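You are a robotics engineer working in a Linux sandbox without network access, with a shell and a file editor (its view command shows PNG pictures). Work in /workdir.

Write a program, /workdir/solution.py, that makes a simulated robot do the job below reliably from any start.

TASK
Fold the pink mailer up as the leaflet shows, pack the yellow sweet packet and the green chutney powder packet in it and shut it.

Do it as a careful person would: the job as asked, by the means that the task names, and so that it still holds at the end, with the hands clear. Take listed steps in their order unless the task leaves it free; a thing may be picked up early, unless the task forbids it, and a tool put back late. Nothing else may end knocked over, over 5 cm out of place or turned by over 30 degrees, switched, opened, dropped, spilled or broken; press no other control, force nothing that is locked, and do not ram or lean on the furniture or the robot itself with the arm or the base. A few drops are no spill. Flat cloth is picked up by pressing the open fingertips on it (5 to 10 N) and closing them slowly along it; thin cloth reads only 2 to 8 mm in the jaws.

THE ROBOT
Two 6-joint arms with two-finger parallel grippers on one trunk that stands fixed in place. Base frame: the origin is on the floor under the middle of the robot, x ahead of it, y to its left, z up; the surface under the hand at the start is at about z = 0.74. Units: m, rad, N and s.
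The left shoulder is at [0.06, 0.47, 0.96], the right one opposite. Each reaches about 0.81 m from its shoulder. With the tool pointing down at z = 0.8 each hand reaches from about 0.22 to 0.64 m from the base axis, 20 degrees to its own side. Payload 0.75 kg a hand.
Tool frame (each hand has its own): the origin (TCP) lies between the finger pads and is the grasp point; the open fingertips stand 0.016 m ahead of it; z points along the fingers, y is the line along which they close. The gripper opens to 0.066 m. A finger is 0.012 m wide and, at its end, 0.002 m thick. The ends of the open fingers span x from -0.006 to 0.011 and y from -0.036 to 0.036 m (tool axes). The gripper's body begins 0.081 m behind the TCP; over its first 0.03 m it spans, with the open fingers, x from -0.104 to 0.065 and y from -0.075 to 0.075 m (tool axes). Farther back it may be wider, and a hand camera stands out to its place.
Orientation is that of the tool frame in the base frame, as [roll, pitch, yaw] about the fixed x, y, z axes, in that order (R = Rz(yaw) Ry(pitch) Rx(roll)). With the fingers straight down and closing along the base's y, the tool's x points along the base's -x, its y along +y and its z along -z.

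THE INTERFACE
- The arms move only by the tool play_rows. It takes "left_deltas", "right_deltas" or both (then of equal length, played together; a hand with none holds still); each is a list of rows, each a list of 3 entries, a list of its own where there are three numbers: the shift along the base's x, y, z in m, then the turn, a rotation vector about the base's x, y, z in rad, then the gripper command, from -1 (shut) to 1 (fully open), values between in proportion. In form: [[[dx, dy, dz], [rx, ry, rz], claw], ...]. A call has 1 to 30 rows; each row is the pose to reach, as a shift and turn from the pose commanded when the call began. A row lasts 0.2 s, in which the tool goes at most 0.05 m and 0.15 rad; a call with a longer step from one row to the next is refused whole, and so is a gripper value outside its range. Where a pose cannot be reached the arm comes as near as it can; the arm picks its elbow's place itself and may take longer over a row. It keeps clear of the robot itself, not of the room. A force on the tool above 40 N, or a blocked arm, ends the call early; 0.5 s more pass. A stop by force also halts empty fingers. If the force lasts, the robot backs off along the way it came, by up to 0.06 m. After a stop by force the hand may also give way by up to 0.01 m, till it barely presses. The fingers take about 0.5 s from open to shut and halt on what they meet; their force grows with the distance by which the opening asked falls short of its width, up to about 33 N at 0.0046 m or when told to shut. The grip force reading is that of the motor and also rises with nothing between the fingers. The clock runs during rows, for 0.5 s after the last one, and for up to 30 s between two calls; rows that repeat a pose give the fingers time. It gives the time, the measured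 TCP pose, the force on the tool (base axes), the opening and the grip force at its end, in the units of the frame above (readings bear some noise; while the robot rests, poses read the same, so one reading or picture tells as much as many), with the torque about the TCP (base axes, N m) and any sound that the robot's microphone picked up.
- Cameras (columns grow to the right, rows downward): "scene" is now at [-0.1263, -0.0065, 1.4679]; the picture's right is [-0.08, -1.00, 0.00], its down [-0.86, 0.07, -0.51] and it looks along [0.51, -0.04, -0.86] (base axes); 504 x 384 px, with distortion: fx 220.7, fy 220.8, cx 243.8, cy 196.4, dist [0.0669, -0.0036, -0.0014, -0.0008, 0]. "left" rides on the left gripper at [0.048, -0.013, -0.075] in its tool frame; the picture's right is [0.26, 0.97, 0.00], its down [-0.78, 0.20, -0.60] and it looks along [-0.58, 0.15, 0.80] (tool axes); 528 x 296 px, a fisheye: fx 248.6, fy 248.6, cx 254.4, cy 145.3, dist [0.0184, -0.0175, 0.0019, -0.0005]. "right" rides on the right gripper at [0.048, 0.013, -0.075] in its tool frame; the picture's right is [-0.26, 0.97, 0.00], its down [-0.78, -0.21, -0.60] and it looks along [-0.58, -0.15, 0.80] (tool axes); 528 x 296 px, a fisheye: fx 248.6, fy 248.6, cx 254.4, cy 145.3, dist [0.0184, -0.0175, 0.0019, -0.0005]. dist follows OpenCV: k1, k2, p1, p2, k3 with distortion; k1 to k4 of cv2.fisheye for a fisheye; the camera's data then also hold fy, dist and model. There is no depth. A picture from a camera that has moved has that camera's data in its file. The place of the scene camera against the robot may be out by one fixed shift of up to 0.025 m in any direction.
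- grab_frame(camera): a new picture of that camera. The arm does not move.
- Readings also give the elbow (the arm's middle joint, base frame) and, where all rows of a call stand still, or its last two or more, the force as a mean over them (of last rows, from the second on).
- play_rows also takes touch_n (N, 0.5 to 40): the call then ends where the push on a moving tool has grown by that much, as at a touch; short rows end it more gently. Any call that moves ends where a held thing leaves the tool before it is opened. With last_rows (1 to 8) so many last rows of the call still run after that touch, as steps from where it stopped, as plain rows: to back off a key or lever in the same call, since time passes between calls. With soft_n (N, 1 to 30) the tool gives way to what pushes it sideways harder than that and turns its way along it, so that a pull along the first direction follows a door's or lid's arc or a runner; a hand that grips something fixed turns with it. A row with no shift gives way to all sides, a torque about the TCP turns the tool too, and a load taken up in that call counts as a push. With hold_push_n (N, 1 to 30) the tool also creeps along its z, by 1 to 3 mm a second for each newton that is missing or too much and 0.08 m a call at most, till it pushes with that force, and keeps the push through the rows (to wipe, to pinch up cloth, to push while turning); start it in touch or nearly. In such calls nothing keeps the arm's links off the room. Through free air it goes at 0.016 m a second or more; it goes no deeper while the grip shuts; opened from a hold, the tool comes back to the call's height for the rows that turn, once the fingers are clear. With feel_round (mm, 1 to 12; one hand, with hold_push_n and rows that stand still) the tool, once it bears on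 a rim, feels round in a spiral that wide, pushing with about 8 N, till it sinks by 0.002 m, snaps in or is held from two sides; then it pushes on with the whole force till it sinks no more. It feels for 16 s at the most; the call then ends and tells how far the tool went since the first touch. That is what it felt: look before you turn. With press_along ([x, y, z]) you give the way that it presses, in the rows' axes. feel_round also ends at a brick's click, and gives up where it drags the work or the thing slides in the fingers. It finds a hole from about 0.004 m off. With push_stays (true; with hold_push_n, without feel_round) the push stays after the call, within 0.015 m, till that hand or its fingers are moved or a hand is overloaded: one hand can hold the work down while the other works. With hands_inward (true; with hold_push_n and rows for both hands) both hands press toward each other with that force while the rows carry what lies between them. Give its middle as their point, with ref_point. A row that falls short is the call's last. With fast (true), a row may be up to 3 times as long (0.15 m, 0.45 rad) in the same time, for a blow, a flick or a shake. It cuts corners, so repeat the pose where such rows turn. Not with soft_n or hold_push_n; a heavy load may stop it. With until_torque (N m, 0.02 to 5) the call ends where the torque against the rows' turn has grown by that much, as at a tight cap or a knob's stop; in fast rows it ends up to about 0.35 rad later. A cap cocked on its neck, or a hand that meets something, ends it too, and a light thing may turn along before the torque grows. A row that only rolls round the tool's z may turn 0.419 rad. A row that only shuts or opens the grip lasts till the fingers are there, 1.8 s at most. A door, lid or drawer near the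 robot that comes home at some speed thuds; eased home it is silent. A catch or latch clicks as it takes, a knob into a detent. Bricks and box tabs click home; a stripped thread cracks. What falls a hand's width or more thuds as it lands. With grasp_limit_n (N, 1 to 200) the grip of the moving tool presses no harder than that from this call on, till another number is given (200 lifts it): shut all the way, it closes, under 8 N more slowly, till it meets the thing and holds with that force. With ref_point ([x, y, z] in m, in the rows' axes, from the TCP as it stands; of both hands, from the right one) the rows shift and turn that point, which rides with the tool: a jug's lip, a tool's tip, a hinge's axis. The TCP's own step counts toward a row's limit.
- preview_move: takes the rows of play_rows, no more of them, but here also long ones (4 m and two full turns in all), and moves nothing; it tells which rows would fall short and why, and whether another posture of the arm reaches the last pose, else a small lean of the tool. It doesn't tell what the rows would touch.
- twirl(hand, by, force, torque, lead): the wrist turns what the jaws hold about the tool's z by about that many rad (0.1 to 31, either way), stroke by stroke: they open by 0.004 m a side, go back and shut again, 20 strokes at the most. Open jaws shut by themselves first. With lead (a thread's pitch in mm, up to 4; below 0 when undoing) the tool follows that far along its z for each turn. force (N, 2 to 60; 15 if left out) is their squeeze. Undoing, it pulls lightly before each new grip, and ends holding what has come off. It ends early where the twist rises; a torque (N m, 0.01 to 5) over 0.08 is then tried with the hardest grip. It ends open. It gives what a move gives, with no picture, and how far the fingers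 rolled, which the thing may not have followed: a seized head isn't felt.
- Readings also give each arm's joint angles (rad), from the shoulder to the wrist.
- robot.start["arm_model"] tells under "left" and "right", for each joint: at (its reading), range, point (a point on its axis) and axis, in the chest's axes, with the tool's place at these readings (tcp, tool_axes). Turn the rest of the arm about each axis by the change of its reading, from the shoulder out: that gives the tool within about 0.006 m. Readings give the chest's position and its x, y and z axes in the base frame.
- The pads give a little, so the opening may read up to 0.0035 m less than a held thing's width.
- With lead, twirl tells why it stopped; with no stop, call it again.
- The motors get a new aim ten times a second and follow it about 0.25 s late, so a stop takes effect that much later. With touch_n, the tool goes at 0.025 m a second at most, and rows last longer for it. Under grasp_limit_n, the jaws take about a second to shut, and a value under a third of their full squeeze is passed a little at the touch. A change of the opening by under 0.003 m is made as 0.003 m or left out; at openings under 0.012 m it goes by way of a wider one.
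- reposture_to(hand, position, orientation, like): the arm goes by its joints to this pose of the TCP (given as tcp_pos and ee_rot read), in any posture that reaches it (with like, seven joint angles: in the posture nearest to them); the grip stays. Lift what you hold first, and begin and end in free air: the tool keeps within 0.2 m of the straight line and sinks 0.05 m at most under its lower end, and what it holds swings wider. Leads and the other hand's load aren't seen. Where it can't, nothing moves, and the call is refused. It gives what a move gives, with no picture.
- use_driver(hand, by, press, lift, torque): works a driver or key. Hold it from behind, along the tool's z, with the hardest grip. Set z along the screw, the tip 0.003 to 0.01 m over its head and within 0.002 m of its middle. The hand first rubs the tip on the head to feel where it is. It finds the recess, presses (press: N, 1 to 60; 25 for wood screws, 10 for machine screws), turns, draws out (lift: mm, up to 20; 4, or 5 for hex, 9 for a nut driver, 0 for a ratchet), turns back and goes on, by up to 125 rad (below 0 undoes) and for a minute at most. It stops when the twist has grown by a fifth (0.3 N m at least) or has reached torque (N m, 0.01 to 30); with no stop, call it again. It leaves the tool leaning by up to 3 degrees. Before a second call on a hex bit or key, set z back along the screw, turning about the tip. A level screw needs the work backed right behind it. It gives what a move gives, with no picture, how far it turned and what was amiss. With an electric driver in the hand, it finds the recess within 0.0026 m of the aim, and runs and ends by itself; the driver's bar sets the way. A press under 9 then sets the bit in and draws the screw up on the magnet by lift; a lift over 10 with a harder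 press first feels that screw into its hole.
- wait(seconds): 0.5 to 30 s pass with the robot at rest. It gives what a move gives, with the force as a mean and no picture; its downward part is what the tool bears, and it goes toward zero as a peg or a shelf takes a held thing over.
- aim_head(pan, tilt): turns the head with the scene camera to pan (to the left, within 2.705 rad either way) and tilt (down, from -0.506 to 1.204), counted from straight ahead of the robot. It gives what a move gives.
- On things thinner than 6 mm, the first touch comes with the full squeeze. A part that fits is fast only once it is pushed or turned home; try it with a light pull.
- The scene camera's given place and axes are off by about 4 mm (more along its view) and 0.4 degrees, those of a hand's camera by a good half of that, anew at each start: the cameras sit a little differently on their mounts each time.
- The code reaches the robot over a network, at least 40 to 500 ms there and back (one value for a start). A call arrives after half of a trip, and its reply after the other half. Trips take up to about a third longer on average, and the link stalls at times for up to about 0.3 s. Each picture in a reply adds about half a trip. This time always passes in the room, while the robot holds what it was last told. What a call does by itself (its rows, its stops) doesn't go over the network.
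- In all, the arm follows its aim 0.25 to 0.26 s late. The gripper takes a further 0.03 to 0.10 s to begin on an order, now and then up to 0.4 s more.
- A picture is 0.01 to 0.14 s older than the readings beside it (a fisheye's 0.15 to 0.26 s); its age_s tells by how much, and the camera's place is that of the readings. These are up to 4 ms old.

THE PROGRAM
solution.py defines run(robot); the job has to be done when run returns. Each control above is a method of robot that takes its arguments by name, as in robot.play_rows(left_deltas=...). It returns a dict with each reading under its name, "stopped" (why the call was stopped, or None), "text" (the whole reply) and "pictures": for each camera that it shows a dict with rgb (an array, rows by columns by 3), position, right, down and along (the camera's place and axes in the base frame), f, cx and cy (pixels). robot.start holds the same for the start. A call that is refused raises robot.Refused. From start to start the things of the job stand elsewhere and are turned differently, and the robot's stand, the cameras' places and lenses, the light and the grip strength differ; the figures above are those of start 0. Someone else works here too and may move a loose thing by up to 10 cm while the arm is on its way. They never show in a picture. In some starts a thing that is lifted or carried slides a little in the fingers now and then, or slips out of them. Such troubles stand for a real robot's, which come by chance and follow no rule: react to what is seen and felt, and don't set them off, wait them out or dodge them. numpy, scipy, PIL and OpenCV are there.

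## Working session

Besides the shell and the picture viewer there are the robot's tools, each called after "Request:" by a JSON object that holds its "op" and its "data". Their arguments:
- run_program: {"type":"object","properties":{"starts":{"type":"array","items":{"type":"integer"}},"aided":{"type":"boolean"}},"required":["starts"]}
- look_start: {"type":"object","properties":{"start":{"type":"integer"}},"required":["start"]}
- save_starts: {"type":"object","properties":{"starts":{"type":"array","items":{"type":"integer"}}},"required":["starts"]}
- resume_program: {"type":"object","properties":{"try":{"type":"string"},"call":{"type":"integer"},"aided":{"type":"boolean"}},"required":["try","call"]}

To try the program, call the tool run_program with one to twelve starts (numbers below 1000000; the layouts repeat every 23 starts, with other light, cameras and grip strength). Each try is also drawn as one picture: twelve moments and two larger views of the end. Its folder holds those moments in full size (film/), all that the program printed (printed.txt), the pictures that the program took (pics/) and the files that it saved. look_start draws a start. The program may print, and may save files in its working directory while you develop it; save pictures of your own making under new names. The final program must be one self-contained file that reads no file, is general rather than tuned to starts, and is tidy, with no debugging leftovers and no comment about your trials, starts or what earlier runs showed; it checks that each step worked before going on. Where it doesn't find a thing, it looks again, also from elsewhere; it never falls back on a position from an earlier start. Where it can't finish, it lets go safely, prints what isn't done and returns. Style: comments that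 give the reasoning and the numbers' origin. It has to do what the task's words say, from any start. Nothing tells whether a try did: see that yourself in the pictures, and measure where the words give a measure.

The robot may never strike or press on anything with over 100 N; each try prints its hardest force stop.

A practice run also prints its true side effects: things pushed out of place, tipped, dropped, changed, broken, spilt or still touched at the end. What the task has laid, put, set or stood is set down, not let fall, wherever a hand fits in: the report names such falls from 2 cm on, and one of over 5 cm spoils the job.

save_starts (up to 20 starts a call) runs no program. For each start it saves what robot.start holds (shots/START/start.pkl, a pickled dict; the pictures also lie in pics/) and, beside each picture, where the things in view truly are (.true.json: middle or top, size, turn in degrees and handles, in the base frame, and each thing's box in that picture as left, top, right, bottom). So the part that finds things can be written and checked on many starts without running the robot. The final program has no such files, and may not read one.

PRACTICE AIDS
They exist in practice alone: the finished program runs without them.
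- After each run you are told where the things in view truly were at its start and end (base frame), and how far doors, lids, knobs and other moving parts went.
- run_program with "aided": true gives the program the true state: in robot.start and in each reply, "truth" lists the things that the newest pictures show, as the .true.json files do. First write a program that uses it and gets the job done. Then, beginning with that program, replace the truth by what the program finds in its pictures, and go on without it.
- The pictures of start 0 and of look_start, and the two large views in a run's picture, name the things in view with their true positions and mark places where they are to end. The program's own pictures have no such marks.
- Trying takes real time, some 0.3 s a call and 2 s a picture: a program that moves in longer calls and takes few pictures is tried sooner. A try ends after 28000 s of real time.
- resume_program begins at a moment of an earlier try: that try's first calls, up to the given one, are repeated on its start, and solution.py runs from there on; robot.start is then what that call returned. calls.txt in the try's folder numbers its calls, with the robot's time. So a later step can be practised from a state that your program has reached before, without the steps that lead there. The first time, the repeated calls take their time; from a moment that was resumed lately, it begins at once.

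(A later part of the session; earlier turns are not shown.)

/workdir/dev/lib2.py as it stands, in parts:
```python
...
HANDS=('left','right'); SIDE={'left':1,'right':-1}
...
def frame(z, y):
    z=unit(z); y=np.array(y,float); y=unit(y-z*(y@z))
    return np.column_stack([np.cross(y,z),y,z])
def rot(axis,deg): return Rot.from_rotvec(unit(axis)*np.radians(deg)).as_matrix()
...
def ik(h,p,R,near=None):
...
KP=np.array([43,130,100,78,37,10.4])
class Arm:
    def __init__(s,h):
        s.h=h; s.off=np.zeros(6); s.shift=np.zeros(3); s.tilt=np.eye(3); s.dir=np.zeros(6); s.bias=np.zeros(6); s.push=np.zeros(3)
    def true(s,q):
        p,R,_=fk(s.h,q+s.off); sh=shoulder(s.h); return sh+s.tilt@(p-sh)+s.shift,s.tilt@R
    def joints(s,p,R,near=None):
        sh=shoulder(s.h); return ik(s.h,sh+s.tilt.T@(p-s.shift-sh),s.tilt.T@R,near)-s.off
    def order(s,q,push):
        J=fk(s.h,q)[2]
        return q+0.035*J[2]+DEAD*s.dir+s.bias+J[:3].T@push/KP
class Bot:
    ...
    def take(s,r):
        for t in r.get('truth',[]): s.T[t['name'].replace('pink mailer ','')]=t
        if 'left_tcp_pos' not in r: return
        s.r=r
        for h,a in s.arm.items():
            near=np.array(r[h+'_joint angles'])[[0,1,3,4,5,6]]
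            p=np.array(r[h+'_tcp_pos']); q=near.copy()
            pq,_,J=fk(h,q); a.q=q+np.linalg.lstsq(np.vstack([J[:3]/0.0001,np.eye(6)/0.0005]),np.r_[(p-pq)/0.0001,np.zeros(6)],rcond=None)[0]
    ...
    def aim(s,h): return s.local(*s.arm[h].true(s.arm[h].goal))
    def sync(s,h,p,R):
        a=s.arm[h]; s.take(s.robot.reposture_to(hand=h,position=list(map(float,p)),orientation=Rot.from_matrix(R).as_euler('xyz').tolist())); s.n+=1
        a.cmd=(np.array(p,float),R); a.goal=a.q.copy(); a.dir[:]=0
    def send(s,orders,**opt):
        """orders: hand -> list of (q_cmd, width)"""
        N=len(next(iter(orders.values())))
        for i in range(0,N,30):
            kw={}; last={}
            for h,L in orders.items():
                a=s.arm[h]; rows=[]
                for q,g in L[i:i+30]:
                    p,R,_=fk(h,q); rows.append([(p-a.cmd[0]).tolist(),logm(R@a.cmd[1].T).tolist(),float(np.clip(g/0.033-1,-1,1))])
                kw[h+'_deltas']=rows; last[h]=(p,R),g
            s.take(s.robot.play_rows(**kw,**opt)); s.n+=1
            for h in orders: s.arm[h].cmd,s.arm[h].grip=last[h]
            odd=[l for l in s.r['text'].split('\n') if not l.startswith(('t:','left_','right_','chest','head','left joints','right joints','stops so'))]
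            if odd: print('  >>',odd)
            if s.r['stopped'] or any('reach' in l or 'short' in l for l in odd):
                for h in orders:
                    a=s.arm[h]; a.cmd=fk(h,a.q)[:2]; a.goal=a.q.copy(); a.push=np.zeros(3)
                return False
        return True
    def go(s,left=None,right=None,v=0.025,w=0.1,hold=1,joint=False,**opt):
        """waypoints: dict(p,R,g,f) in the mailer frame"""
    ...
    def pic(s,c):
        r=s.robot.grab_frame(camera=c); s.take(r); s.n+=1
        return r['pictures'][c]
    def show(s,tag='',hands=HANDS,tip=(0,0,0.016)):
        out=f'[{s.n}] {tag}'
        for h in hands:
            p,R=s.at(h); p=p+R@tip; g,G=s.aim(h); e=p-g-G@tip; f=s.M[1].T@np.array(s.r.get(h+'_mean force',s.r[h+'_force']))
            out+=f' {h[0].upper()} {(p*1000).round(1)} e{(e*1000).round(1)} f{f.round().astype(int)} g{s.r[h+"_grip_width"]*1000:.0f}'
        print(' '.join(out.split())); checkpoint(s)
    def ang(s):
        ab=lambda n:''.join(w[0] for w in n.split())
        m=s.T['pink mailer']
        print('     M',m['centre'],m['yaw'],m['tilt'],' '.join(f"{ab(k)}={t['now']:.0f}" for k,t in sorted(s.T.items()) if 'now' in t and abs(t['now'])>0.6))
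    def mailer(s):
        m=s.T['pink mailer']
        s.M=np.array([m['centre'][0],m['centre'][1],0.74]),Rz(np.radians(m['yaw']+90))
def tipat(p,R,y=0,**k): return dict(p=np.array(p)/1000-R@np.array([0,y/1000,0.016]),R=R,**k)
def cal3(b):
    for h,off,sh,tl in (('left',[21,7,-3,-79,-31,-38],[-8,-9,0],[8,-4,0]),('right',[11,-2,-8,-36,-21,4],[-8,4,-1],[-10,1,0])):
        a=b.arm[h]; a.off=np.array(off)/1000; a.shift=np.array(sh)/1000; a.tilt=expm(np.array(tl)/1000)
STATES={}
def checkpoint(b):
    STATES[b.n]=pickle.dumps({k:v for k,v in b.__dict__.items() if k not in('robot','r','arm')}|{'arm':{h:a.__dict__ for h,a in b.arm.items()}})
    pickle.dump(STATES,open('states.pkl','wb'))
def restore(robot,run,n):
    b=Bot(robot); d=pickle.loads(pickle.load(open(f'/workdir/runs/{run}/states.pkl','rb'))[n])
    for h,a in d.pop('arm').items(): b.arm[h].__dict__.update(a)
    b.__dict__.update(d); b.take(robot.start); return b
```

Request:
{"op": "run_program", "data": {"starts": [3], "aided": true}}

```text
start 3: the program ran to its end; ended at 56 s after 30 calls; force stops 0; side effects: sweet box is still touched; picture: runs/008_start3/film.png
truly, at the start (base frame, m): pink mailer middle [0.334, -0.015, 0.741], turned -90.0 degrees; yellow sweet packet middle [0.421, 0.314, 0.751], turned 158.0 degrees; pink mailer inside top [0.338, -0.015, 0.743], turned -90.0 degrees; green chutney powder packet middle [0.551, -0.204, 0.749], turned -39.0 degrees; pink mailer left wall top middle [0.334, 0.143, 0.741], turned to 0.0 degrees (shut 90.0, open 0.0); pink mailer left inner wall middle [0.334, 0.177, 0.741], turned to 0.0 degrees (shut 90.0, open 0.0); pink mailer left back ear middle [0.421, 0.098, 0.741], turned to 0.0 degrees (shut 90.0, open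 0.0); pink mailer left outer wall middle [0.334, 0.108, 0.741], turned to -0.0 degrees (shut 90.0, open 0.0); pink mailer left lid wing middle [0.509, 0.088, 0.741], turned to 0.0 degrees (shut 90.0, open 0.0); pink mailer left front ear middle [0.248, 0.098, 0.741], turned to -0.0 degrees (shut 90.0, open 0.0); pink mailer back wall middle [0.423, -0.015, 0.741], turned to -0.0 degrees (shut 90.0, open 0.0); pink mailer lid middle [0.509, -0.015, 0.741], turned to -0.0 degrees (shut 90.0, open 0.0); pink mailer front wall middle [0.247, -0.015, 0.741], turned to 0.0 degrees (shut 90.0, open 0.0); pink mailer tuck flap middle [0.592, -0.015, 0.741], turned to -0.0 degrees (shut 90.0, open 0.0); pink mailer right back ear middle [0.421, -0.127, 0.741], turned to 0.0 degrees (shut 90.0, open 0.0); pink mailer right outer wall middle [0.334, -0.137, 0.741], turned to -0.0 degrees (shut 90.0, open 0.0)
truly, at the end (base frame, m): pink mailer middle [0.334, -0.015, 0.741], turned -90.0 degrees; yellow sweet packet middle [0.421, 0.314, 0.751], turned 158.0 degrees; pink mailer inside top [0.338, -0.015, 0.743], turned -90.0 degrees; green chutney powder packet middle [0.551, -0.204, 0.749], turned -39.0 degrees; pink mailer right inner wall middle [0.334, -0.206, 0.742], turned to -0.0 degrees (shut 90.0, open 0.0); pink mailer front wall middle [0.247, -0.015, 0.742], turned to 0.0 degrees (shut 90.0, open 0.0); pink mailer back wall middle [0.423, -0.015, 0.741], turned to 0.0 degrees (shut 90.0, open 0.0); pink mailer left outer wall middle [0.334, 0.108, 0.741], turned to 0.0 degrees (shut 90.0, open 0.0); pink mailer right wall top middle [0.334, -0.172, 0.742], turned to -0.0 degrees (shut 90.0, open 0.0); pink mailer left front ear middle [0.248, 0.098, 0.742],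 turned to 0.0 degrees (shut 90.0, open 0.0); pink mailer left back ear middle [0.421, 0.098, 0.742], turned to 0.0 degrees (shut 90.0, open 0.0); pink mailer right outer wall middle [0.334, -0.137, 0.742], turned to 0.0 degrees (shut 90.0, open 0.0); pink mailer left wall top middle [0.334, 0.143, 0.741], turned to -0.0 degrees (shut 90.0, open 0.0); pink mailer right back ear middle [0.421, -0.127, 0.742], turned to 0.0 degrees (shut 90.0, open 0.0); pink mailer right front ear middle [0.248, -0.127, 0.742], turned to 0.0 degrees (shut 90.0, open 0.0); pink mailer left inner wall middle [0.334, 0.177, 0.741], turned to 0.0 degrees (shut 90.0, open 0.0)
truly, parts that move: pink mailer left wall top turns from 90 (shut) to 0 (open) degrees: 0 at the start, 0 to 0 on the way, -0 at the end; pink mailer left inner wall turns from 90 (shut) to 0 (open) degrees: 0 at the start, 0 to 0 on the way, 0 at the end; pink mailer left back ear turns from 90 (shut) to 0 (open) degrees: 0 at the start, 0 to 0 on the way, 0 at the end; pink mailer left outer wall turns from 90 (shut) to 0 (open) degrees: -0 at the start, -0 to -0 on the way, 0 at the end; pink mailer left lid wing turns from 90 (shut) to 0 (open) degrees: 0 at the start, 0 to 0 on the way, 0 at the end; pink mailer left front ear turns from 90 (shut) to 0 (open) degrees: -0 at the start, -0 to -0 on the way, 0 at the end; pink mailer back wall turns from 90 (shut) to 0 (open) degrees: -0 at the start, -0 to -0 on the way, 0 at the end; pink mailer lid turns from 90 (shut) to 0 (open) degrees: -0 at the start, -0 to -0 on the way, -0 at the end
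/workdir/runs/008_start3 True
[3] above L [ 0.3 20.7 21.9] e[0.3 0.7 1.9] f[-2 3 1] g0 R [ -1.3 -197.4 31.9] e[-1.4 -1.3 -2.1] f[2 0 2] g66
[4] press L [ -0. -10.4 10.8] e[-0.1 1. -1.7] f[-1 4 16] g0 R [ -2.3 -228. 0.4] e[-2.3 -2.1 -0.7] f[-3 -3 5] g66
[6] R R [ 0.4 -224.5 0.3] e[ 0.4 -7.5 -0.7] f[-5 -8 10] g66
     M [0.334, -0.015, 0.741] -90.0 0 
[7] R R [ -0.8 -219.9 2.1] e[-0.8 -2.9 -4. ] f[ 0 -1 -3] g66
     M [0.334, -0.015, 0.741] -90.0 0 
[8] R R [ 1.2 -214.4 16.2] e[1.2 0.6 0.1] f[ 0 -1 -3] g66
     M [0.334, -0.015, 0.741] -90.0 0 
[9] R R [ -0.2 -210.7 29.6] e[-0.2 0.2 -0.4] f[-1 -1 -3] g66
     M [0.334, -0.015, 0.741] -90.0 0 
[10] R R [ -0.1 -203.5 45.4] e[-0.1 0.5 0.4] f[ 0 -1 -4] g66
     M [0.334, -0.015, 0.741] -90.0 0 
[12] R R [ -0.3 -225.3 45.1] e[-0.3 -0.3 0. ] f[ 2 2 -2] g66
     M [0.334, -0.015, 0.741] -90.0 0 
[13] R R [ -1.8 -236.3 19. ] e[-1.8 -1.3 -1. ] f[0 1 2] g66
     M [0.334, -0.015, 0.741] -90.0 0 
[15] R R [ -2.1 -230.8 2.8] e[-2.1 -0.8 -1.2] f[0 0 1] g66
     M [0.334, -0.015, 0.741] -90.0 0 
[17] R R [ 0.5 -204.4 4.3] e[ 0.5 0.6 -0.7] f[-2 -1 1] g66
     M [0.334, -0.015, 0.741] -90.0 0 
[19] R R [ 0.2 -189.5 20.1] e[0.2 0.5 0.1] f[-1 0 -1] g66
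     M [0.334, -0.015, 0.741] -90.0 0 
[20] R R [ 1.6 -169.4 45.7] e[1.5 0.5 0.7] f[ 0 -1 -3] g66
     M [0.334, -0.015, 0.741] -90.0 0 
[21] R R [ -0.1 -149.3 61.1] e[-0.1 0.7 1.1] f[-1 0 -1] g66
     M [0.334, -0.015, 0.741] -90.0 0 
[23] R R [ -0.1 -119.4 69.5] e[-0.1 0.6 -0.6] f[-2 -2 1] g66
     M [0.334, -0.015, 0.741] -90.0 0 
[24] R R [ 1. -89.8 76.1] e[0.9 0.2 1.1] f[-2 -1 1] g66
     M [0.334, -0.015, 0.741] -90.0 0 
[26] R R [ 0.6 -219.4 51.7] e[0.6 0.6 1.7] f[1 1 1] g66
     M [0.334, -0.015, 0.741] -90.0 0 
     M [0.334, -0.015, 0.741] -90.0 0 
     M [0.334, -0.015, 0.741] -90.0 0 
     M [0.334, -0.015, 0.741] -90.0 0
```

```bash
cd /workdir; python3 dev/sheet.py last 4 0.8; head -3 $(ls -dt runs/* | head -1)/printed.txt
```

```text
/workdir/runs/008_start3 8
/workdir/runs/008_start3 True
[3] above L [ 0.3 20.7 21.9] e[0.3 0.7 1.9] f[-2 3 1] g0 R [ -1.3 -197.4 31.9] e[-1.4 -1.3 -2.1] f[2 0 2] g66
[4] press L [ -0. -10.4 10.8] e[-0.1 1. -1.7] f[-1 4 16] g0 R [ -2.3 -228. 0.4] e[-2.3 -2.1 -0.7] f[-3 -3 5] g66
```

View /workdir/v/s.png

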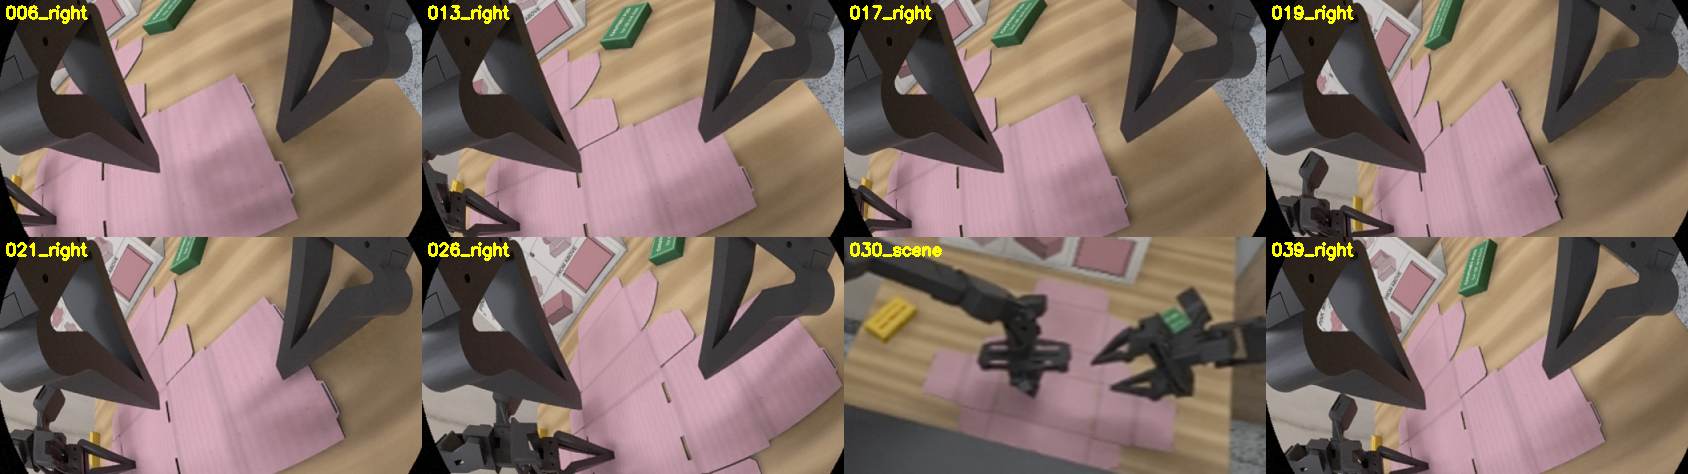

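```bash
cd /workdir; cat > dev/e3.py <<'E'
def run(robot):
    b=Bot(robot); cal3(b); b.mailer()
    D=frame([0,0,-1],[0,1,0])
    for h in HANDS: b.sync(h,[0.33,0.2*SIDE[h],0.95],D)
    RL=frame([0,-0.3,-0.9],[0,1,0]); RR=frame([0,0.6,-0.8],[0,1,0])
    T=(0,-0.033,0.016)
    b.go(left=tipat([0,20,20],RL,g=0),right=tipat([0,-226,20],RR,-33))
    b.go(left=[tipat([0,20,2],RL),dict(f=[0,0,-6])],right=[tipat([0,-226,1],RR,-33),dict(f=[0,0,-3])],v=0.005); b.show('press',tip=T)
    b.pic('right')
    for v in (14,10):
        b.go(left=tipat([0,v,2],RL),v=0.003); b.show('drag',tip=T); b.ang()
    def P(v,w,R=RR,**k): b.go(right=tipat([0,v,w],R,-33,**k),v=0.005); b.show('R',['right'],T); b.ang()
    P(-226,1,f=[0,2,-1])
    for v,w in ((-225,6),(-223,16),(-219,30),(-211,45)): P(v,w,f=[0,2,0])
    b.pic('right')
    P(-232,45,f=[0,0,0]); P(-240,20); b.pic('right')
    R2=frame([0,0.75,-0.66],[0,1,0])
    P(-235,4,R2); b.pic('right');P(-210,5,R2); b.pic('right'); P(-195,20,R2); P(-175,45,R2); P(-155,60,R2); b.pic('right'); P(-125,70,R2); P(-95,75,R2); b.pic('scene'); P(-225,50,R2)
    for i in range(2): b.take(robot.wait(seconds=5)); b.n+=1; b.ang()
    b.pic('right'); b.show()
E
./mk lib2 e3
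```

```text
(no output)
```

Request:
{"op": "run_program", "data": {"starts": [3], "aided": true}}

```text
start 3: the program ran to its end; ended at 52 s after 31 calls; force stops 0; side effects: sweet box is still touched; picture: runs/009_start3/film.png
truly, at the start (base frame, m): pink mailer middle [0.334, -0.015, 0.741], turned -90.0 degrees; yellow sweet packet middle [0.421, 0.314, 0.751], turned 158.0 degrees; pink mailer inside top [0.338, -0.015, 0.743], turned -90.0 degrees; green chutney powder packet middle [0.551, -0.204, 0.749], turned -39.0 degrees; pink mailer left wall top middle [0.334, 0.143, 0.741], turned to 0.0 degrees (shut 90.0, open 0.0); pink mailer left inner wall middle [0.334, 0.177, 0.741], turned to 0.0 degrees (shut 90.0, open 0.0); pink mailer left back ear middle [0.421, 0.098, 0.741], turned to 0.0 degrees (shut 90.0, open 0.0); pink mailer left outer wall middle [0.334, 0.108, 0.741], turned to -0.0 degrees (shut 90.0, open 0.0); pink mailer left lid wing middle [0.509, 0.088, 0.741], turned to 0.0 degrees (shut 90.0, open 0.0); pink mailer left front ear middle [0.248, 0.098, 0.741], turned to -0.0 degrees (shut 90.0, open 0.0); pink mailer back wall middle [0.423, -0.015, 0.741], turned to -0.0 degrees (shut 90.0, open 0.0); pink mailer lid middle [0.509, -0.015, 0.741], turned to -0.0 degrees (shut 90.0, open 0.0); pink mailer front wall middle [0.247, -0.015, 0.741], turned to 0.0 degrees (shut 90.0, open 0.0); pink mailer tuck flap middle [0.592, -0.015, 0.741], turned to -0.0 degrees (shut 90.0, open 0.0); pink mailer right back ear middle [0.421, -0.127, 0.741], turned to 0.0 degrees (shut 90.0, open 0.0); pink mailer right outer wall middle [0.334, -0.137, 0.741], turned to -0.0 degrees (shut 90.0, open 0.0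)
truly, at the end (base frame, m): pink mailer middle [0.337, -0.017, 0.741], turned -89.0 degrees; yellow sweet packet middle [0.421, 0.314, 0.751], turned 158.0 degrees; pink mailer inside top [0.341, -0.017, 0.743], turned -89.0 degrees; green chutney powder packet middle [0.551, -0.204, 0.749], turned -39.0 degrees; pink mailer right inner wall middle [0.34, -0.209, 0.742], turned to 0.7 degrees (shut 90.0, open 0.0); pink mailer front wall middle [0.25, -0.018, 0.742], turned to 0.0 degrees (shut 90.0, open 0.0); pink mailer back wall middle [0.426, -0.016, 0.741], turned to 0.0 degrees (shut 90.0, open 0.0); pink mailer left outer wall middle [0.336, 0.106, 0.742], turned to 0.0 degrees (shut 90.0, open 0.0); pink mailer right wall top middle [0.339, -0.174, 0.742], turned to 0.8 degrees (shut 90.0, open 0.0); pink mailer left front ear middle [0.249, 0.095, 0.742], turned to 0.0 degrees (shut 90.0, open 0.0); pink mailer right outer wall middle [0.339, -0.139, 0.741], turned to -0.0 degrees (shut 90.0, open 0.0); pink mailer left back ear middle [0.423, 0.097, 0.742], turned to 0.0 degrees (shut 90.0, open 0.0); pink mailer left wall top middle [0.336, 0.14, 0.742], turned to -0.0 degrees (shut 90.0, open 0.0); pink mailer right front ear middle [0.252, -0.13, 0.742], turned to 0.0 degrees (shut 90.0, open 0.0); pink mailer right back ear middle [0.425, -0.128, 0.742], turned to 0.0 degrees (shut 90.0, open 0.0); pink mailer left inner wall middle [0.335, 0.175, 0.742], turned to -0.0 degrees (shut 90.0, open 0.0)
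truly, parts that move: pink mailer left wall top turns from 90 (shut) to 0 (open) degrees: 0 at the start, 0 to 0 on the way, -0 at the end; pink mailer left inner wall turns from 90 (shut) to 0 (open) degrees: 0 at the start, 0 to 0 on the way, -0 at the end; pink mailer left back ear turns from 90 (shut) to 0 (open) degrees: 0 at the start, 0 to 0 on the way, 0 at the end; pink mailer left outer wall turns from 90 (shut) to 0 (open) degrees: -0 at the start, -0 to -0 on the way, 0 at the end; pink mailer left lid wing turns from 90 (shut) to 0 (open) degrees: 0 at the start, 0 to 0 on the way, 0 at the end; pink mailer left front ear turns from 90 (shut) to 0 (open) degrees: -0 at the start, -0 to -0 on the way, 0 at the end; pink mailer back wall turns from 90 (shut) to 0 (open) degrees: -0 at the start, -0 to -0 on the way, 0 at the end; pink mailer lid turns from 90 (shut) to 0 (open) degrees: -0 at the start, -0 to -0 on the way, -0 at the end
[4] press L [ 0.1 -11. 10.9] e[ 0.1 0.3 -1.6] f[ 0 3 11] g0 R [ 1.3 -226.8 0.5] e[ 1.2 -0.8 -0.6] f[-4 -4 10] g65
[6] drag L [ 0.9 -11.6 10.5] e[ 0.9 5.7 -1.9] f[-5 8 18] g0 R [ 1.4 -227. 0.3] e[ 1.3 -1. -0.7] f[-3 -2 10] g65
     M [0.335, -0.015, 0.741] -90.0 0 
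[7] drag L [ 2.5 -15.4 10.5] e[ 2.5 5.9 -1.9] f[-4 9 17] g0 R [ 1.3 -226.9 0.3] e[ 1.3 -1. -0.7] f[-4 -3 10] g65
     M [0.336, -0.019, 0.741] -90.0 0 
[8] R R [ 1.4 -226.6 0.7] e[ 1.3 -0.6 -0.3] f[-3 -7 11] g66
     M [0.336, -0.019, 0.741] -90.0 0 
[9] R R [ -1.8 -218.4 7.9] e[-1.8 6.6 1.8] f[ 0 -1 -2] g66
     M [0.336, -0.019, 0.741] -90.0 0 
[10] R R [ -1.4 -216. 17.7] e[-1.4 7. 1.6] f[ 0 0 -2] g66
     M [0.336, -0.019, 0.741] -90.0 0 
[11] R R [ -1.9 -213.2 31.7] e[-1.9 5.8 1.7] f[ 0 0 -2] g66
     M [0.336, -0.019, 0.741] -90.0 0 
[12] R R [ -1.8 -204.9 47.1] e[-1.9 6.1 2.1] f[ 0 -1 -2] g66
     M [0.336, -0.019, 0.741] -90.0 0 
[14] R R [ -2.1 -232.1 45.6] e[-2.1 -0.2 0.6] f[ 2 0 -2] g66
     M [0.336, -0.019, 0.741] -90.0 0 
[15] R R [ -1.2 -240.2 18.4] e[-1.2 -0.2 -1.6] f[0 1 1] g66
     M [0.336, -0.019, 0.741] -90.0 0 
[17] R R [ -2.4 -235.1 1.9] e[-2.4 -0.1 -2.1] f[0 1 1] g66
     M [0.336, -0.019, 0.741] -90.0 0 
[19] R R [ 5.7 -224.4 1. ] e[ 5.6 -14.5 -4. ] f[ -4 -14 8] g66
     M [0.336, -0.019, 0.741] -90.0 0 
[21] R R [ -0.7 -193.7 20. ] e[-0.7 1.3 -0.1] f[ 0 -1 -2] g66
     M [0.337, -0.017, 0.741] -89.0 0 riw=1 rwt=1
[22] R R [ 1.3 -174.1 45. ] e[ 1.2 0.9 -0.1] f[ 0 0 -3] g66
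     M [0.337, -0.017, 0.741] -89.0 0 riw=1 rwt=1
[23] R R [ 0.6 -154. 61.6] e[0.6 1. 1.5] f[ 0 -1 -2] g66
     M [0.337, -0.017, 0.741] -89.0 0 riw=1 rwt=1
[25] R R [ 1.3 -125.1 69.8] e[ 1.3 -0.1 -0.2] f[-3 -1 1] g66
     M [0.337, -0.017, 0.741] -89.0 0 riw=1 rwt=1
[26] R R [ -0.2 -93.8 74.7] e[-0.3 1.1 -0.3] f[-2 -2 1] g66
     M [0.337, -0.017, 0.741] -89.0 0 riw=1 rwt=1
[28] R R [ -2.4 -225.3 47.9] e[-2.4 -0.3 -2.2] f[0 1 2] g66
     M [0.337, -0.017, 0.741] -89.0 0 riw=1 rwt=1
     M [0.337, -0.017, 0.741] -89.0 0 riw=1 rwt=1
     M [0.337, -0.017, 0.741] -89.0 0 riw=1 rwt=1
[31] L [ 2.8 16.3 0.4] e[ 2.8 6.3 -1.6] f[-3 8 17] g0 R [ -2.7 -203.7 71.5] e[-2.7 -0.5 -3.3] f[-1 0 1] g66
```

```bash
cd /workdir; python3 - <<'E'
s=open('/workdir/dev/lib2.py').read()
s=s.replace("""            for h in orders: s.arm[h].cmd,s.arm[h].grip=last[h]
""","""            for h in orders:
                a=s.arm[h]; a.cmd,a.grip=last[h]; LOG.append((h,s.n,a.goal.copy(),ik(h,*a.cmd,a.q),a.q.copy(),a.dir.copy(),np.r_[s.r.get(h+'_mean force',s.r[h+'_force']),s.r[h+'_wrist_torque']]))
""").replace("class Arm:","LOG=[]\nclass Arm:").replace("    pickle.dump(STATES,open('states.pkl','wb'))","    pickle.dump(STATES,open('states.pkl','wb')); pickle.dump(LOG,open('log.pkl','wb'))")
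open('/workdir/dev/lib2.py','w').write(s)
E
cat > dev/e3.py <<'E'
def run(robot):
    b=Bot(robot); cal3(b); b.mailer()
    D=frame([0,0,-1],[0,1,0])
    for h in HANDS: b.sync(h,[0.33,0.2*SIDE[h],0.95],D)
    RL=frame([0,-0.3,-0.9],[0,1,0])
    b.go(left=tipat([0,20,20],RL,g=0),right=tipat([0,-226,20],D,-33))
    b.go(left=[tipat([0,20,0],RL),dict(f=[0,0,-6])],v=0.005); b.pic('right')
    a=b.arm['right']
    for tilt,top in ((10,20),(25,20),(15,45)):
        b.mailer()
        R=rot(U,tilt)@D
        T=lambda:(0,-b.r['right_grip_width']/2,0.016)
        b.go(right=tipat([0,-225,12],R,-33,g=0.066)); b.go(right=tipat([0,-224,-1],R,-33),v=0.004); b.show('down',['right'],T())
        a.goal=a.q.copy(); a.dir[:]=0; b.go(right=dict()); b.show('rest',['right'],T())
        b.go(right=dict(g=0.052),hold=2); b.show('close',['right'],T())
        p=b.aim('right')[0]
        for dv,dw in ((0,4),(1,10),(3,20),(8,32),(17,45)):
            if dw>top: break
            b.go(right=dict(p=p+[0,dv/1000,dw/1000]),v=0.004); b.show('lift',['right'],T()); b.ang()
        b.go(right=dict(p=b.aim('right')[0]+[0,-0.015,0],g=0.066),hold=3); b.show('let',['right'],T()); b.ang()
    b.take(robot.wait(seconds=10)); b.n+=1; b.ang()
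    b.pic('right'); b.show()
E
./mk lib2 e3
```

```text
(no output)
```

Request:
{"op": "run_program", "data": {"starts": [3], "aided": true}}

```text
start 3: the program ran to its end; ended at 53 s after 33 calls; force stops 0; side effects: sweet box is still touched; picture: runs/010_start3/film.png
truly, at the start (base frame, m): pink mailer middle [0.334, -0.015, 0.741], turned -90.0 degrees; yellow sweet packet middle [0.421, 0.314, 0.751], turned 158.0 degrees; pink mailer inside top [0.338, -0.015, 0.743], turned -90.0 degrees; green chutney powder packet middle [0.551, -0.204, 0.749], turned -39.0 degrees; pink mailer left wall top middle [0.334, 0.143, 0.741], turned to 0.0 degrees (shut 90.0, open 0.0); pink mailer left inner wall middle [0.334, 0.177, 0.741], turned to 0.0 degrees (shut 90.0, open 0.0); pink mailer left back ear middle [0.421, 0.098, 0.741], turned to 0.0 degrees (shut 90.0, open 0.0); pink mailer left outer wall middle [0.334, 0.108, 0.741], turned to -0.0 degrees (shut 90.0, open 0.0); pink mailer left lid wing middle [0.509, 0.088, 0.741], turned to 0.0 degrees (shut 90.0, open 0.0); pink mailer left front ear middle [0.248, 0.098, 0.741], turned to -0.0 degrees (shut 90.0, open 0.0); pink mailer back wall middle [0.423, -0.015, 0.741], turned to -0.0 degrees (shut 90.0, open 0.0); pink mailer lid middle [0.509, -0.015, 0.741], turned to -0.0 degrees (shut 90.0, open 0.0); pink mailer front wall middle [0.247, -0.015, 0.741], turned to 0.0 degrees (shut 90.0, open 0.0); pink mailer tuck flap middle [0.592, -0.015, 0.741], turned to -0.0 degrees (shut 90.0, open 0.0); pink mailer right back ear middle [0.421, -0.127, 0.741], turned to 0.0 degrees (shut 90.0, open 0.0); pink mailer right outer wall middle [0.334, -0.137, 0.741],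 turned to -0.0 degrees (shut 90.0, open 0.0)
truly, at the end (base frame, m): pink mailer middle [0.335, -0.014, 0.741], turned -90.0 degrees; yellow sweet packet middle [0.421, 0.314, 0.751], turned 158.0 degrees; pink mailer inside top [0.339, -0.014, 0.743], turned -90.0 degrees; green chutney powder packet middle [0.551, -0.204, 0.749], turned -39.0 degrees; pink mailer right inner wall middle [0.335, -0.205, 0.744], turned to -0.1 degrees (shut 90.0, open 0.0); pink mailer right wall top middle [0.335, -0.171, 0.742], turned to 3.5 degrees (shut 90.0, open 0.0); pink mailer front wall middle [0.247, -0.014, 0.742], turned to 0.0 degrees (shut 90.0, open 0.0); pink mailer back wall middle [0.423, -0.013, 0.742], turned to 0.0 degrees (shut 90.0, open 0.0); pink mailer left outer wall middle [0.335, 0.109, 0.742], turned to 0.0 degrees (shut 90.0, open 0.0); pink mailer right outer wall middle [0.335, -0.136, 0.742], turned to 0.0 degrees (shut 90.0, open 0.0); pink mailer left front ear middle [0.248, 0.099, 0.742], turned to 0.0 degrees (shut 90.0, open 0.0); pink mailer left back ear middle [0.421, 0.099, 0.742], turned to 0.0 degrees (shut 90.0, open 0.0); pink mailer left wall top middle [0.334, 0.144, 0.742], turned to -0.0 degrees (shut 90.0, open 0.0); pink mailer right back ear middle [0.422, -0.126, 0.742], turned to 0.0 degrees (shut 90.0, open 0.0); pink mailer right front ear middle [0.248, -0.126, 0.742], turned to 0.0 degrees (shut 90.0, open 0.0); pink mailer left inner wall middle [0.334, 0.178, 0.742], turned to -0.0 degrees (shut 90.0, open 0.0)
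truly, parts that move: pink mailer left wall top turns from 90 (shut) to 0 (open) degrees: 0 at the start, 0 to 0 on the way, -0 at the end; pink mailer left inner wall turns from 90 (shut) to 0 (open) degrees: 0 at the start, 0 to 0 on the way, -0 at the end; pink mailer left back ear turns from 90 (shut) to 0 (open) degrees: 0 at the start, 0 to 0 on the way, 0 at the end; pink mailer left outer wall turns from 90 (shut) to 0 (open) degrees: -0 at the start, -0 to -0 on the way, 0 at the end; pink mailer left lid wing turns from 90 (shut) to 0 (open) degrees: 0 at the start, 0 to 0 on the way, 0 at the end; pink mailer left front ear turns from 90 (shut) to 0 (open) degrees: -0 at the start, -0 to -0 on the way, 0 at the end; pink mailer back wall turns from 90 (shut) to 0 (open) degrees: -0 at the start, -0 to -0 on the way, 0 at the end; pink mailer lid turns from 90 (shut) to 0 (open) degrees: -0 at the start, -0 to -0 on the way, -0 at the end
[7] down R [ -0.9 -225.2 -0.3] e[-0.9 -1.3 0.6] f[-4 -6 10] g66
[8] rest R [ -1. -225.2 -0.3] e[-0.2 -0.1 0. ] f[-1 -1 1] g66
[9] close R [ -0.8 -220.2 0.9] e[-0. -1.7 -0. ] f[-1 -2 0] g52
[10] lift R [ -0.7 -219.7 4.7] e[ 0.1 -1.3 -0.2] f[ 0 0 -2] g52
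     M [0.334, -0.015, 0.741] -90.0 0 
[11] lift R [ -1.3 -216.7 10.7] e[-0.6 0.6 -0.2] f[ 0 -1 -3] g52
     M [0.334, -0.015, 0.741] -90.0 0 
[12] lift R [ -0.4 -215.1 21.5] e[0.3 0.2 0.5] f[ 0 0 -2] g52
     M [0.334, -0.015, 0.741] -90.0 0 
[13] let R [ -1.6 -234.5 21.7] e[-0.8 2.6 1.9] f[ 2 2 -2] g66
     M [0.334, -0.015, 0.741] -90.0 0 
[15] down R [ -0.5 -223.2 0.2] e[-0.5 0.8 1.2] f[-3 -2 4] g66
[16] rest R [ -0.5 -223.2 0.2] e[-0. -0. -0.1] f[ 0 -1 2] g66
[17] close R [ -0. -218.8 3.1] e[ 0.4 -2.1 -0.2] f[-1 -1 0] g52
[18] lift R [ 0.1 -218.2 7.8] e[ 0.5 -1.4 0.5] f[ 1 0 -3] g52
     M [0.334, -0.014, 0.741] -90.0 0 
[19] lift R [ 0.1 -214.6 13.8] e[0.5 1.1 0.4] f[ 0 0 -2] g52
     M [0.334, -0.014, 0.741] -90.0 0 
[20] lift R [ 0.9 -213. 23.9] e[1.3 0.8 0.5] f[ 0 -1 -2] g52
     M [0.334, -0.014, 0.741] -90.0 0 
[21] let R [ 1.7 -233.1 21.4] e[2.1 2.1 1.1] f[ 2 2 -2] g66
     M [0.334, -0.014, 0.741] -90.0 0 
[23] down R [ 1.6 -222.3 -0.3] e[1.6 1.7 0.7] f[-1 -3 5] g66
[24] rest R [ 1.6 -222.3 -0.3] e[-0. -0. -0.] f[1 0 1] g66
[25] close R [ 2.8 -219.9 1.3] e[ 1.2 -4.3 -0.3] f[-1 -3 0] g52
[26] lift R [ 2.3 -220. 4.4] e[ 0.7 -4.4 -1.2] f[ 2 -2 -3] g52
     M [0.335, -0.014, 0.741] -90.0 0 row=2
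[27] lift R [ 2.6 -219.7 9.1] e[ 0.9 -4.9 -2.5] f[-1 -4 -2] g53
     M [0.335, -0.014, 0.741] -90.0 0 riw=2 row=2 rwt=2
[28] lift R [ 2.4 -217.8 20.4] e[ 0.7 -5.1 -1.2] f[-1 -4 -2] g52
     M [0.335, -0.014, 0.741] -90.0 0 riw=4 row=5 rwt=4
[29] lift R [ 2.5 -214.4 31.4] e[ 0.9 -6.6 -2.2] f[-1 -6 -2] g53
     M [0.335, -0.014, 0.741] -90.0 0 riw=9 row=5 rwt=9
[30] lift R [ 2.4 -205.6 44.3] e[ 0.7 -6.8 -2.2] f[-2 -5 -2] g53
     M [0.335, -0.014, 0.741] -90.0 0 riw=16 row=3 rwt=21
[31] let R [ 3.4 -217.3 45.2] e[1.8 2.8 0.3] f[ 2 2 -2] g66
     M [0.335, -0.014, 0.741] -90.0 0 rwt=4
     M [0.335, -0.014, 0.741] -90.0 0 rwt=4
[33] L [ 0.8 19.7 0.5] e[0.7 0.8 0.4] f[-2 5 16] g0 R [ 3.4 -185.7 54. ] e[1.7 2.7 0.5] f[ 2 1 -2] g66
```

```bash
cd /workdir
cat > dev/e3.py <<'E'
def run(robot):
    b=restore(robot,'010_start3',33); D=frame([0,0,-1],[0,1,0])
    RL=frame([0,-0.6,-0.8],[0,1,0])
    b.go(left=[dict(f=[0,0,0]),tipat([0,20,15],RL),tipat([0,70,15],RL)]); b.go(left=[tipat([0,70,0],RL),dict(f=[0,0,-6])],v=0.005)
    a=b.arm['right']; b.mailer(); R=rot(U,15)@D
    T=lambda:(0,-b.r['right_grip_width']/2,0.016)
    b.go(right=tipat([0,-226,12],R,-33,g=0.066)); b.go(right=tipat([0,-224,-1],R,-33),v=0.004); b.show('down',['right'],T())
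    a.goal=a.q.copy(); a.dir[:]=0; b.go(right=dict())
    b.go(right=dict(g=0.048),hold=2); b.show('close',['right'],T()); b.ang()
    def arc(L):
        b.go(right=[tipat([0,-90.8-r*np.cos(np.radians(t)),1.3+r*np.sin(np.radians(t))],R,-24) for t,r in L],v=0.008); b.show(f'arc{L[-1]}',['right'],T()); b.ang()
    for L in ([(3,124),(10,124)],[(20,122),(30,120)],[(40,116),(50,110)],[(60,108),(70,105)]): arc(L)
    b.pic('right')
    for t in (90,110,130):
        arc([(t-10,105),(t,105)]); arc([(t-20,105),(t-40,105),(t-55,105)]); arc([(t-30,105),(t-10,105)])
    b.pic('right'); b.pic('scene')
    arc([(100,105),(80,105),(60,105)])
    for i in range(2): b.take(robot.wait(seconds=15)); b.n+=1; b.ang()
    b.show()
E
./mk lib2 e3
```

```text
(no output)
```

Request:
{"op": "resume_program", "data": {"try": "010_start3", "call": 33, "aided": true}}

```text
start 3: the program ran to its end; ended at 131 s after 25 calls; force stops 0; side effects: sweet box is still touched; picture: runs/011_start3/film.png
truly, at the start (base frame, m): pink mailer middle [0.334, -0.015, 0.741], turned -90.0 degrees; yellow sweet packet middle [0.421, 0.314, 0.751], turned 158.0 degrees; pink mailer inside top [0.338, -0.015, 0.743], turned -90.0 degrees; green chutney powder packet middle [0.551, -0.204, 0.749], turned -39.0 degrees; pink mailer left wall top middle [0.334, 0.143, 0.741], turned to 0.0 degrees (shut 90.0, open 0.0); pink mailer left inner wall middle [0.334, 0.177, 0.741], turned to 0.0 degrees (shut 90.0, open 0.0); pink mailer left back ear middle [0.421, 0.098, 0.741], turned to 0.0 degrees (shut 90.0, open 0.0); pink mailer left outer wall middle [0.334, 0.108, 0.741], turned to -0.0 degrees (shut 90.0, open 0.0); pink mailer left lid wing middle [0.509,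 0.088, 0.741], turned to 0.0 degrees (shut 90.0, open 0.0); pink mailer left front ear middle [0.248, 0.098, 0.741], turned to -0.0 degrees (shut 90.0, open 0.0); pink mailer back wall middle [0.423, -0.015, 0.741], turned to -0.0 degrees (shut 90.0, open 0.0); pink mailer lid middle [0.509, -0.015, 0.741], turned to -0.0 degrees (shut 90.0, open 0.0); pink mailer front wall middle [0.247, -0.015, 0.741], turned to 0.0 degrees (shut 90.0, open 0.0); pink mailer tuck flap middle [0.592, -0.015, 0.741], turned to -0.0 degrees (shut 90.0, open 0.0); pink mailer right back ear middle [0.421, -0.127, 0.741], turned to 0.0 degrees (shut 90.0, open 0.0); pink mailer right outer wall middle [0.334, -0.137, 0.741], turned to -0.0 degrees (shut 90.0, open 0.0)
truly, at the end (base frame, m): pink mailer middle [0.336, -0.015, 0.741], turned -90.0 degrees; yellow sweet packet middle [0.421, 0.314, 0.751], turned 158.0 degrees; pink mailer inside top [0.34, -0.015, 0.743], turned -90.0 degrees; green chutney powder packet middle [0.551, -0.204, 0.749], turned -39.0 degrees; pink mailer right inner wall middle [0.337, -0.146, 0.833], turned to 3.5 degrees (shut 90.0, open 0.0); pink mailer left outer wall middle [0.335, 0.107, 0.742], turned to 0.0 degrees (shut 90.0, open 0.0); pink mailer right wall top middle [0.337, -0.138, 0.799], turned to 13.5 degrees (shut 90.0, open 0.0); pink mailer left wall top middle [0.335, 0.142, 0.742], turned to -0.0 degrees (shut 90.0, open 0.0); pink mailer right outer wall middle [0.337, -0.122, 0.769], turned to 60.0 degrees (shut 90.0, open 0.0); pink mailer left front ear middle [0.248, 0.097, 0.742], turned to 0.0 degrees (shut 90.0, open 0.0); pink mailer left back ear middle [0.422, 0.098, 0.742], turned to 0.0 degrees (shut 90.0, open 0.0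); pink mailer left inner wall middle [0.335, 0.177, 0.742], turned to -0.0 degrees (shut 90.0, open 0.0); pink mailer front wall middle [0.248, -0.016, 0.742], turned to 0.0 degrees (shut 90.0, open 0.0); pink mailer back wall middle [0.424, -0.014, 0.741], turned to -0.0 degrees (shut 90.0, open 0.0); pink mailer right front ear middle [0.25, -0.128, 0.742], turned to 0.0 degrees (shut 90.0, open 0.0); pink mailer right back ear middle [0.423, -0.127, 0.742], turned to 0.1 degrees (shut 90.0, open 0.0)
truly, parts that move: pink mailer left wall top turns from 90 (shut) to 0 (open) degrees: 0 at the start, 0 to 0 on the way, -0 at the end; pink mailer left inner wall turns from 90 (shut) to 0 (open) degrees: 0 at the start, 0 to 0 on the way, -0 at the end; pink mailer left back ear turns from 90 (shut) to 0 (open) degrees: 0 at the start, 0 to 0 on the way, 0 at the end; pink mailer left outer wall turns from 90 (shut) to 0 (open) degrees: -0 at the start, -0 to -0 on the way, 0 at the end; pink mailer left lid wing turns from 90 (shut) to 0 (open) degrees: 0 at the start, 0 to 0 on the way, 0 at the end; pink mailer left front ear turns from 90 (shut) to 0 (open) degrees: -0 at the start, -0 to -0 on the way, 0 at the end; pink mailer back wall turns from 90 (shut) to 0 (open) degrees: -0 at the start, -0 to -0 on the way, -0 at the end; pink mailer lid turns from 90 (shut) to 0 (open) degrees: -0 at the start, -0 to -0 on the way, -0 at the end
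[37] down R [ -0.5 -224. -0.2] e[-0.6 -0.1 0.7] f[-3 -4 7] g66
[39] close R [ 0.5 -219.7 1.8] e[ 1. -3.9 -0.3] f[-1 -3 1] g49
     M [0.336, -0.015, 0.741] -90.0 0 rwt=4
[40] arc(10, 124) R [ -0.5 -216.6 21.7] e[-0.5 -3.3 -1. ] f[-1 -4 -2] g49
     M [0.336, -0.015, 0.741] -90.0 0 riw=5 row=4 rwt=10
[41] arc(30, 120) R [ 0.1 -198.6 59.6] e[ 0.1 -3.5 -1.6] f[-1 -3 -2] g49
     M [0.336, -0.015, 0.741] -90.0 0 riw=13 row=14 rwt=19
[42] arc(50, 110) R [ 1.8 -164.8 84.5] e[ 1.8 -3. -1.1] f[-2 -4 1] g49
     M [0.336, -0.015, 0.741] -90.0 0 riw=15 row=28 rwt=30
[43] arc(70, 105) R [ 2.4 -128.3 99.5] e[ 2.4 -1.3 -0.5] f[-2 -4 1] g49
     M [0.336, -0.015, 0.741] -90.0 0 riw=13 row=51 rwt=29
[45] arc(90, 105) R [ 2.2 -91.8 107.2] e[ 2.2 -0.7 0.9] f[-1 -4 1] g49
     M [0.336, -0.015, 0.741] -90.0 0 riw=11 row=74 rwt=26
[46] arc(35, 105) R [ 0.5 -178.1 59.6] e[ 0.5 -1. -1.9] f[0 0 2] g49
     M [0.336, -0.015, 0.741] -90.0 0 riw=3 row=34 rwt=13
[47] arc(80, 105) R [ 0.6 -109.4 103.7] e[ 0.6 -0.1 -1. ] f[-3 -3 0] g49
     M [0.336, -0.015, 0.741] -90.0 0 riw=6 row=70 rwt=18
[48] arc(110, 105) R [ 1.2 -56.1 99.8] e[ 1.2 -1. -0.1] f[-2 -4 1] g49
     M [0.336, -0.015, 0.741] -90.0 0 riw=6 row=99 rwt=19
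[49] arc(55, 105) R [ 0.1 -150.5 86.4] e[ 0.1 0.8 -0.9] f[ 2 2 -1] g49
     M [0.336, -0.015, 0.741] -90.0 0 riw=4 row=49 rwt=14
[50] arc(100, 105) R [ 1.4 -74.2 104.1] e[ 1.4 -1.4 -0.6] f[-3 -4 1] g49
     M [0.336, -0.015, 0.741] -90.0 0 riw=4 row=92 rwt=15
[51] arc(130, 105) R [ 1.5 -24.3 81.6] e[ 1.5 -0.8 -0.1] f[-2 -4 1] g49
     M [0.336, -0.015, 0.741] -90.0 0 riw=5 row=120 rwt=17
[52] arc(75, 105) R [ 0.2 -118.6 101.6] e[ 0.2 -0.4 -1.1] f[ 2 3 -1] g49
     M [0.336, -0.015, 0.741] -90.0 0 riw=4 row=68 rwt=14
[53] arc(120, 105) R [ 1.3 -39.1 91.8] e[ 1.3 -0.6 -0.4] f[-3 -5 1] g49
     M [0.336, -0.015, 0.741] -90.0 0 riw=4 row=112 rwt=15
[56] arc(60, 105) R [ -0.2 -143.3 90.9] e[-0.2 0.3 -1.3] f[2 3 0] g49
     M [0.336, -0.015, 0.741] -90.0 0 riw=4 row=60 rwt=14
     M [0.336, -0.015, 0.741] -90.0 0 riw=4 row=60 rwt=14
     M [0.336, -0.015, 0.741] -90.0 0 riw=4 row=60 rwt=14
[58] L [ 0.5 69.1 1.1] e[ 1.5 -1.9 1.1] f[-2 1 16] g0 R [ -0.1 -120. 97.1] e[-0.1 0.1 -1.4] f[ 2 3 -1] g49
```

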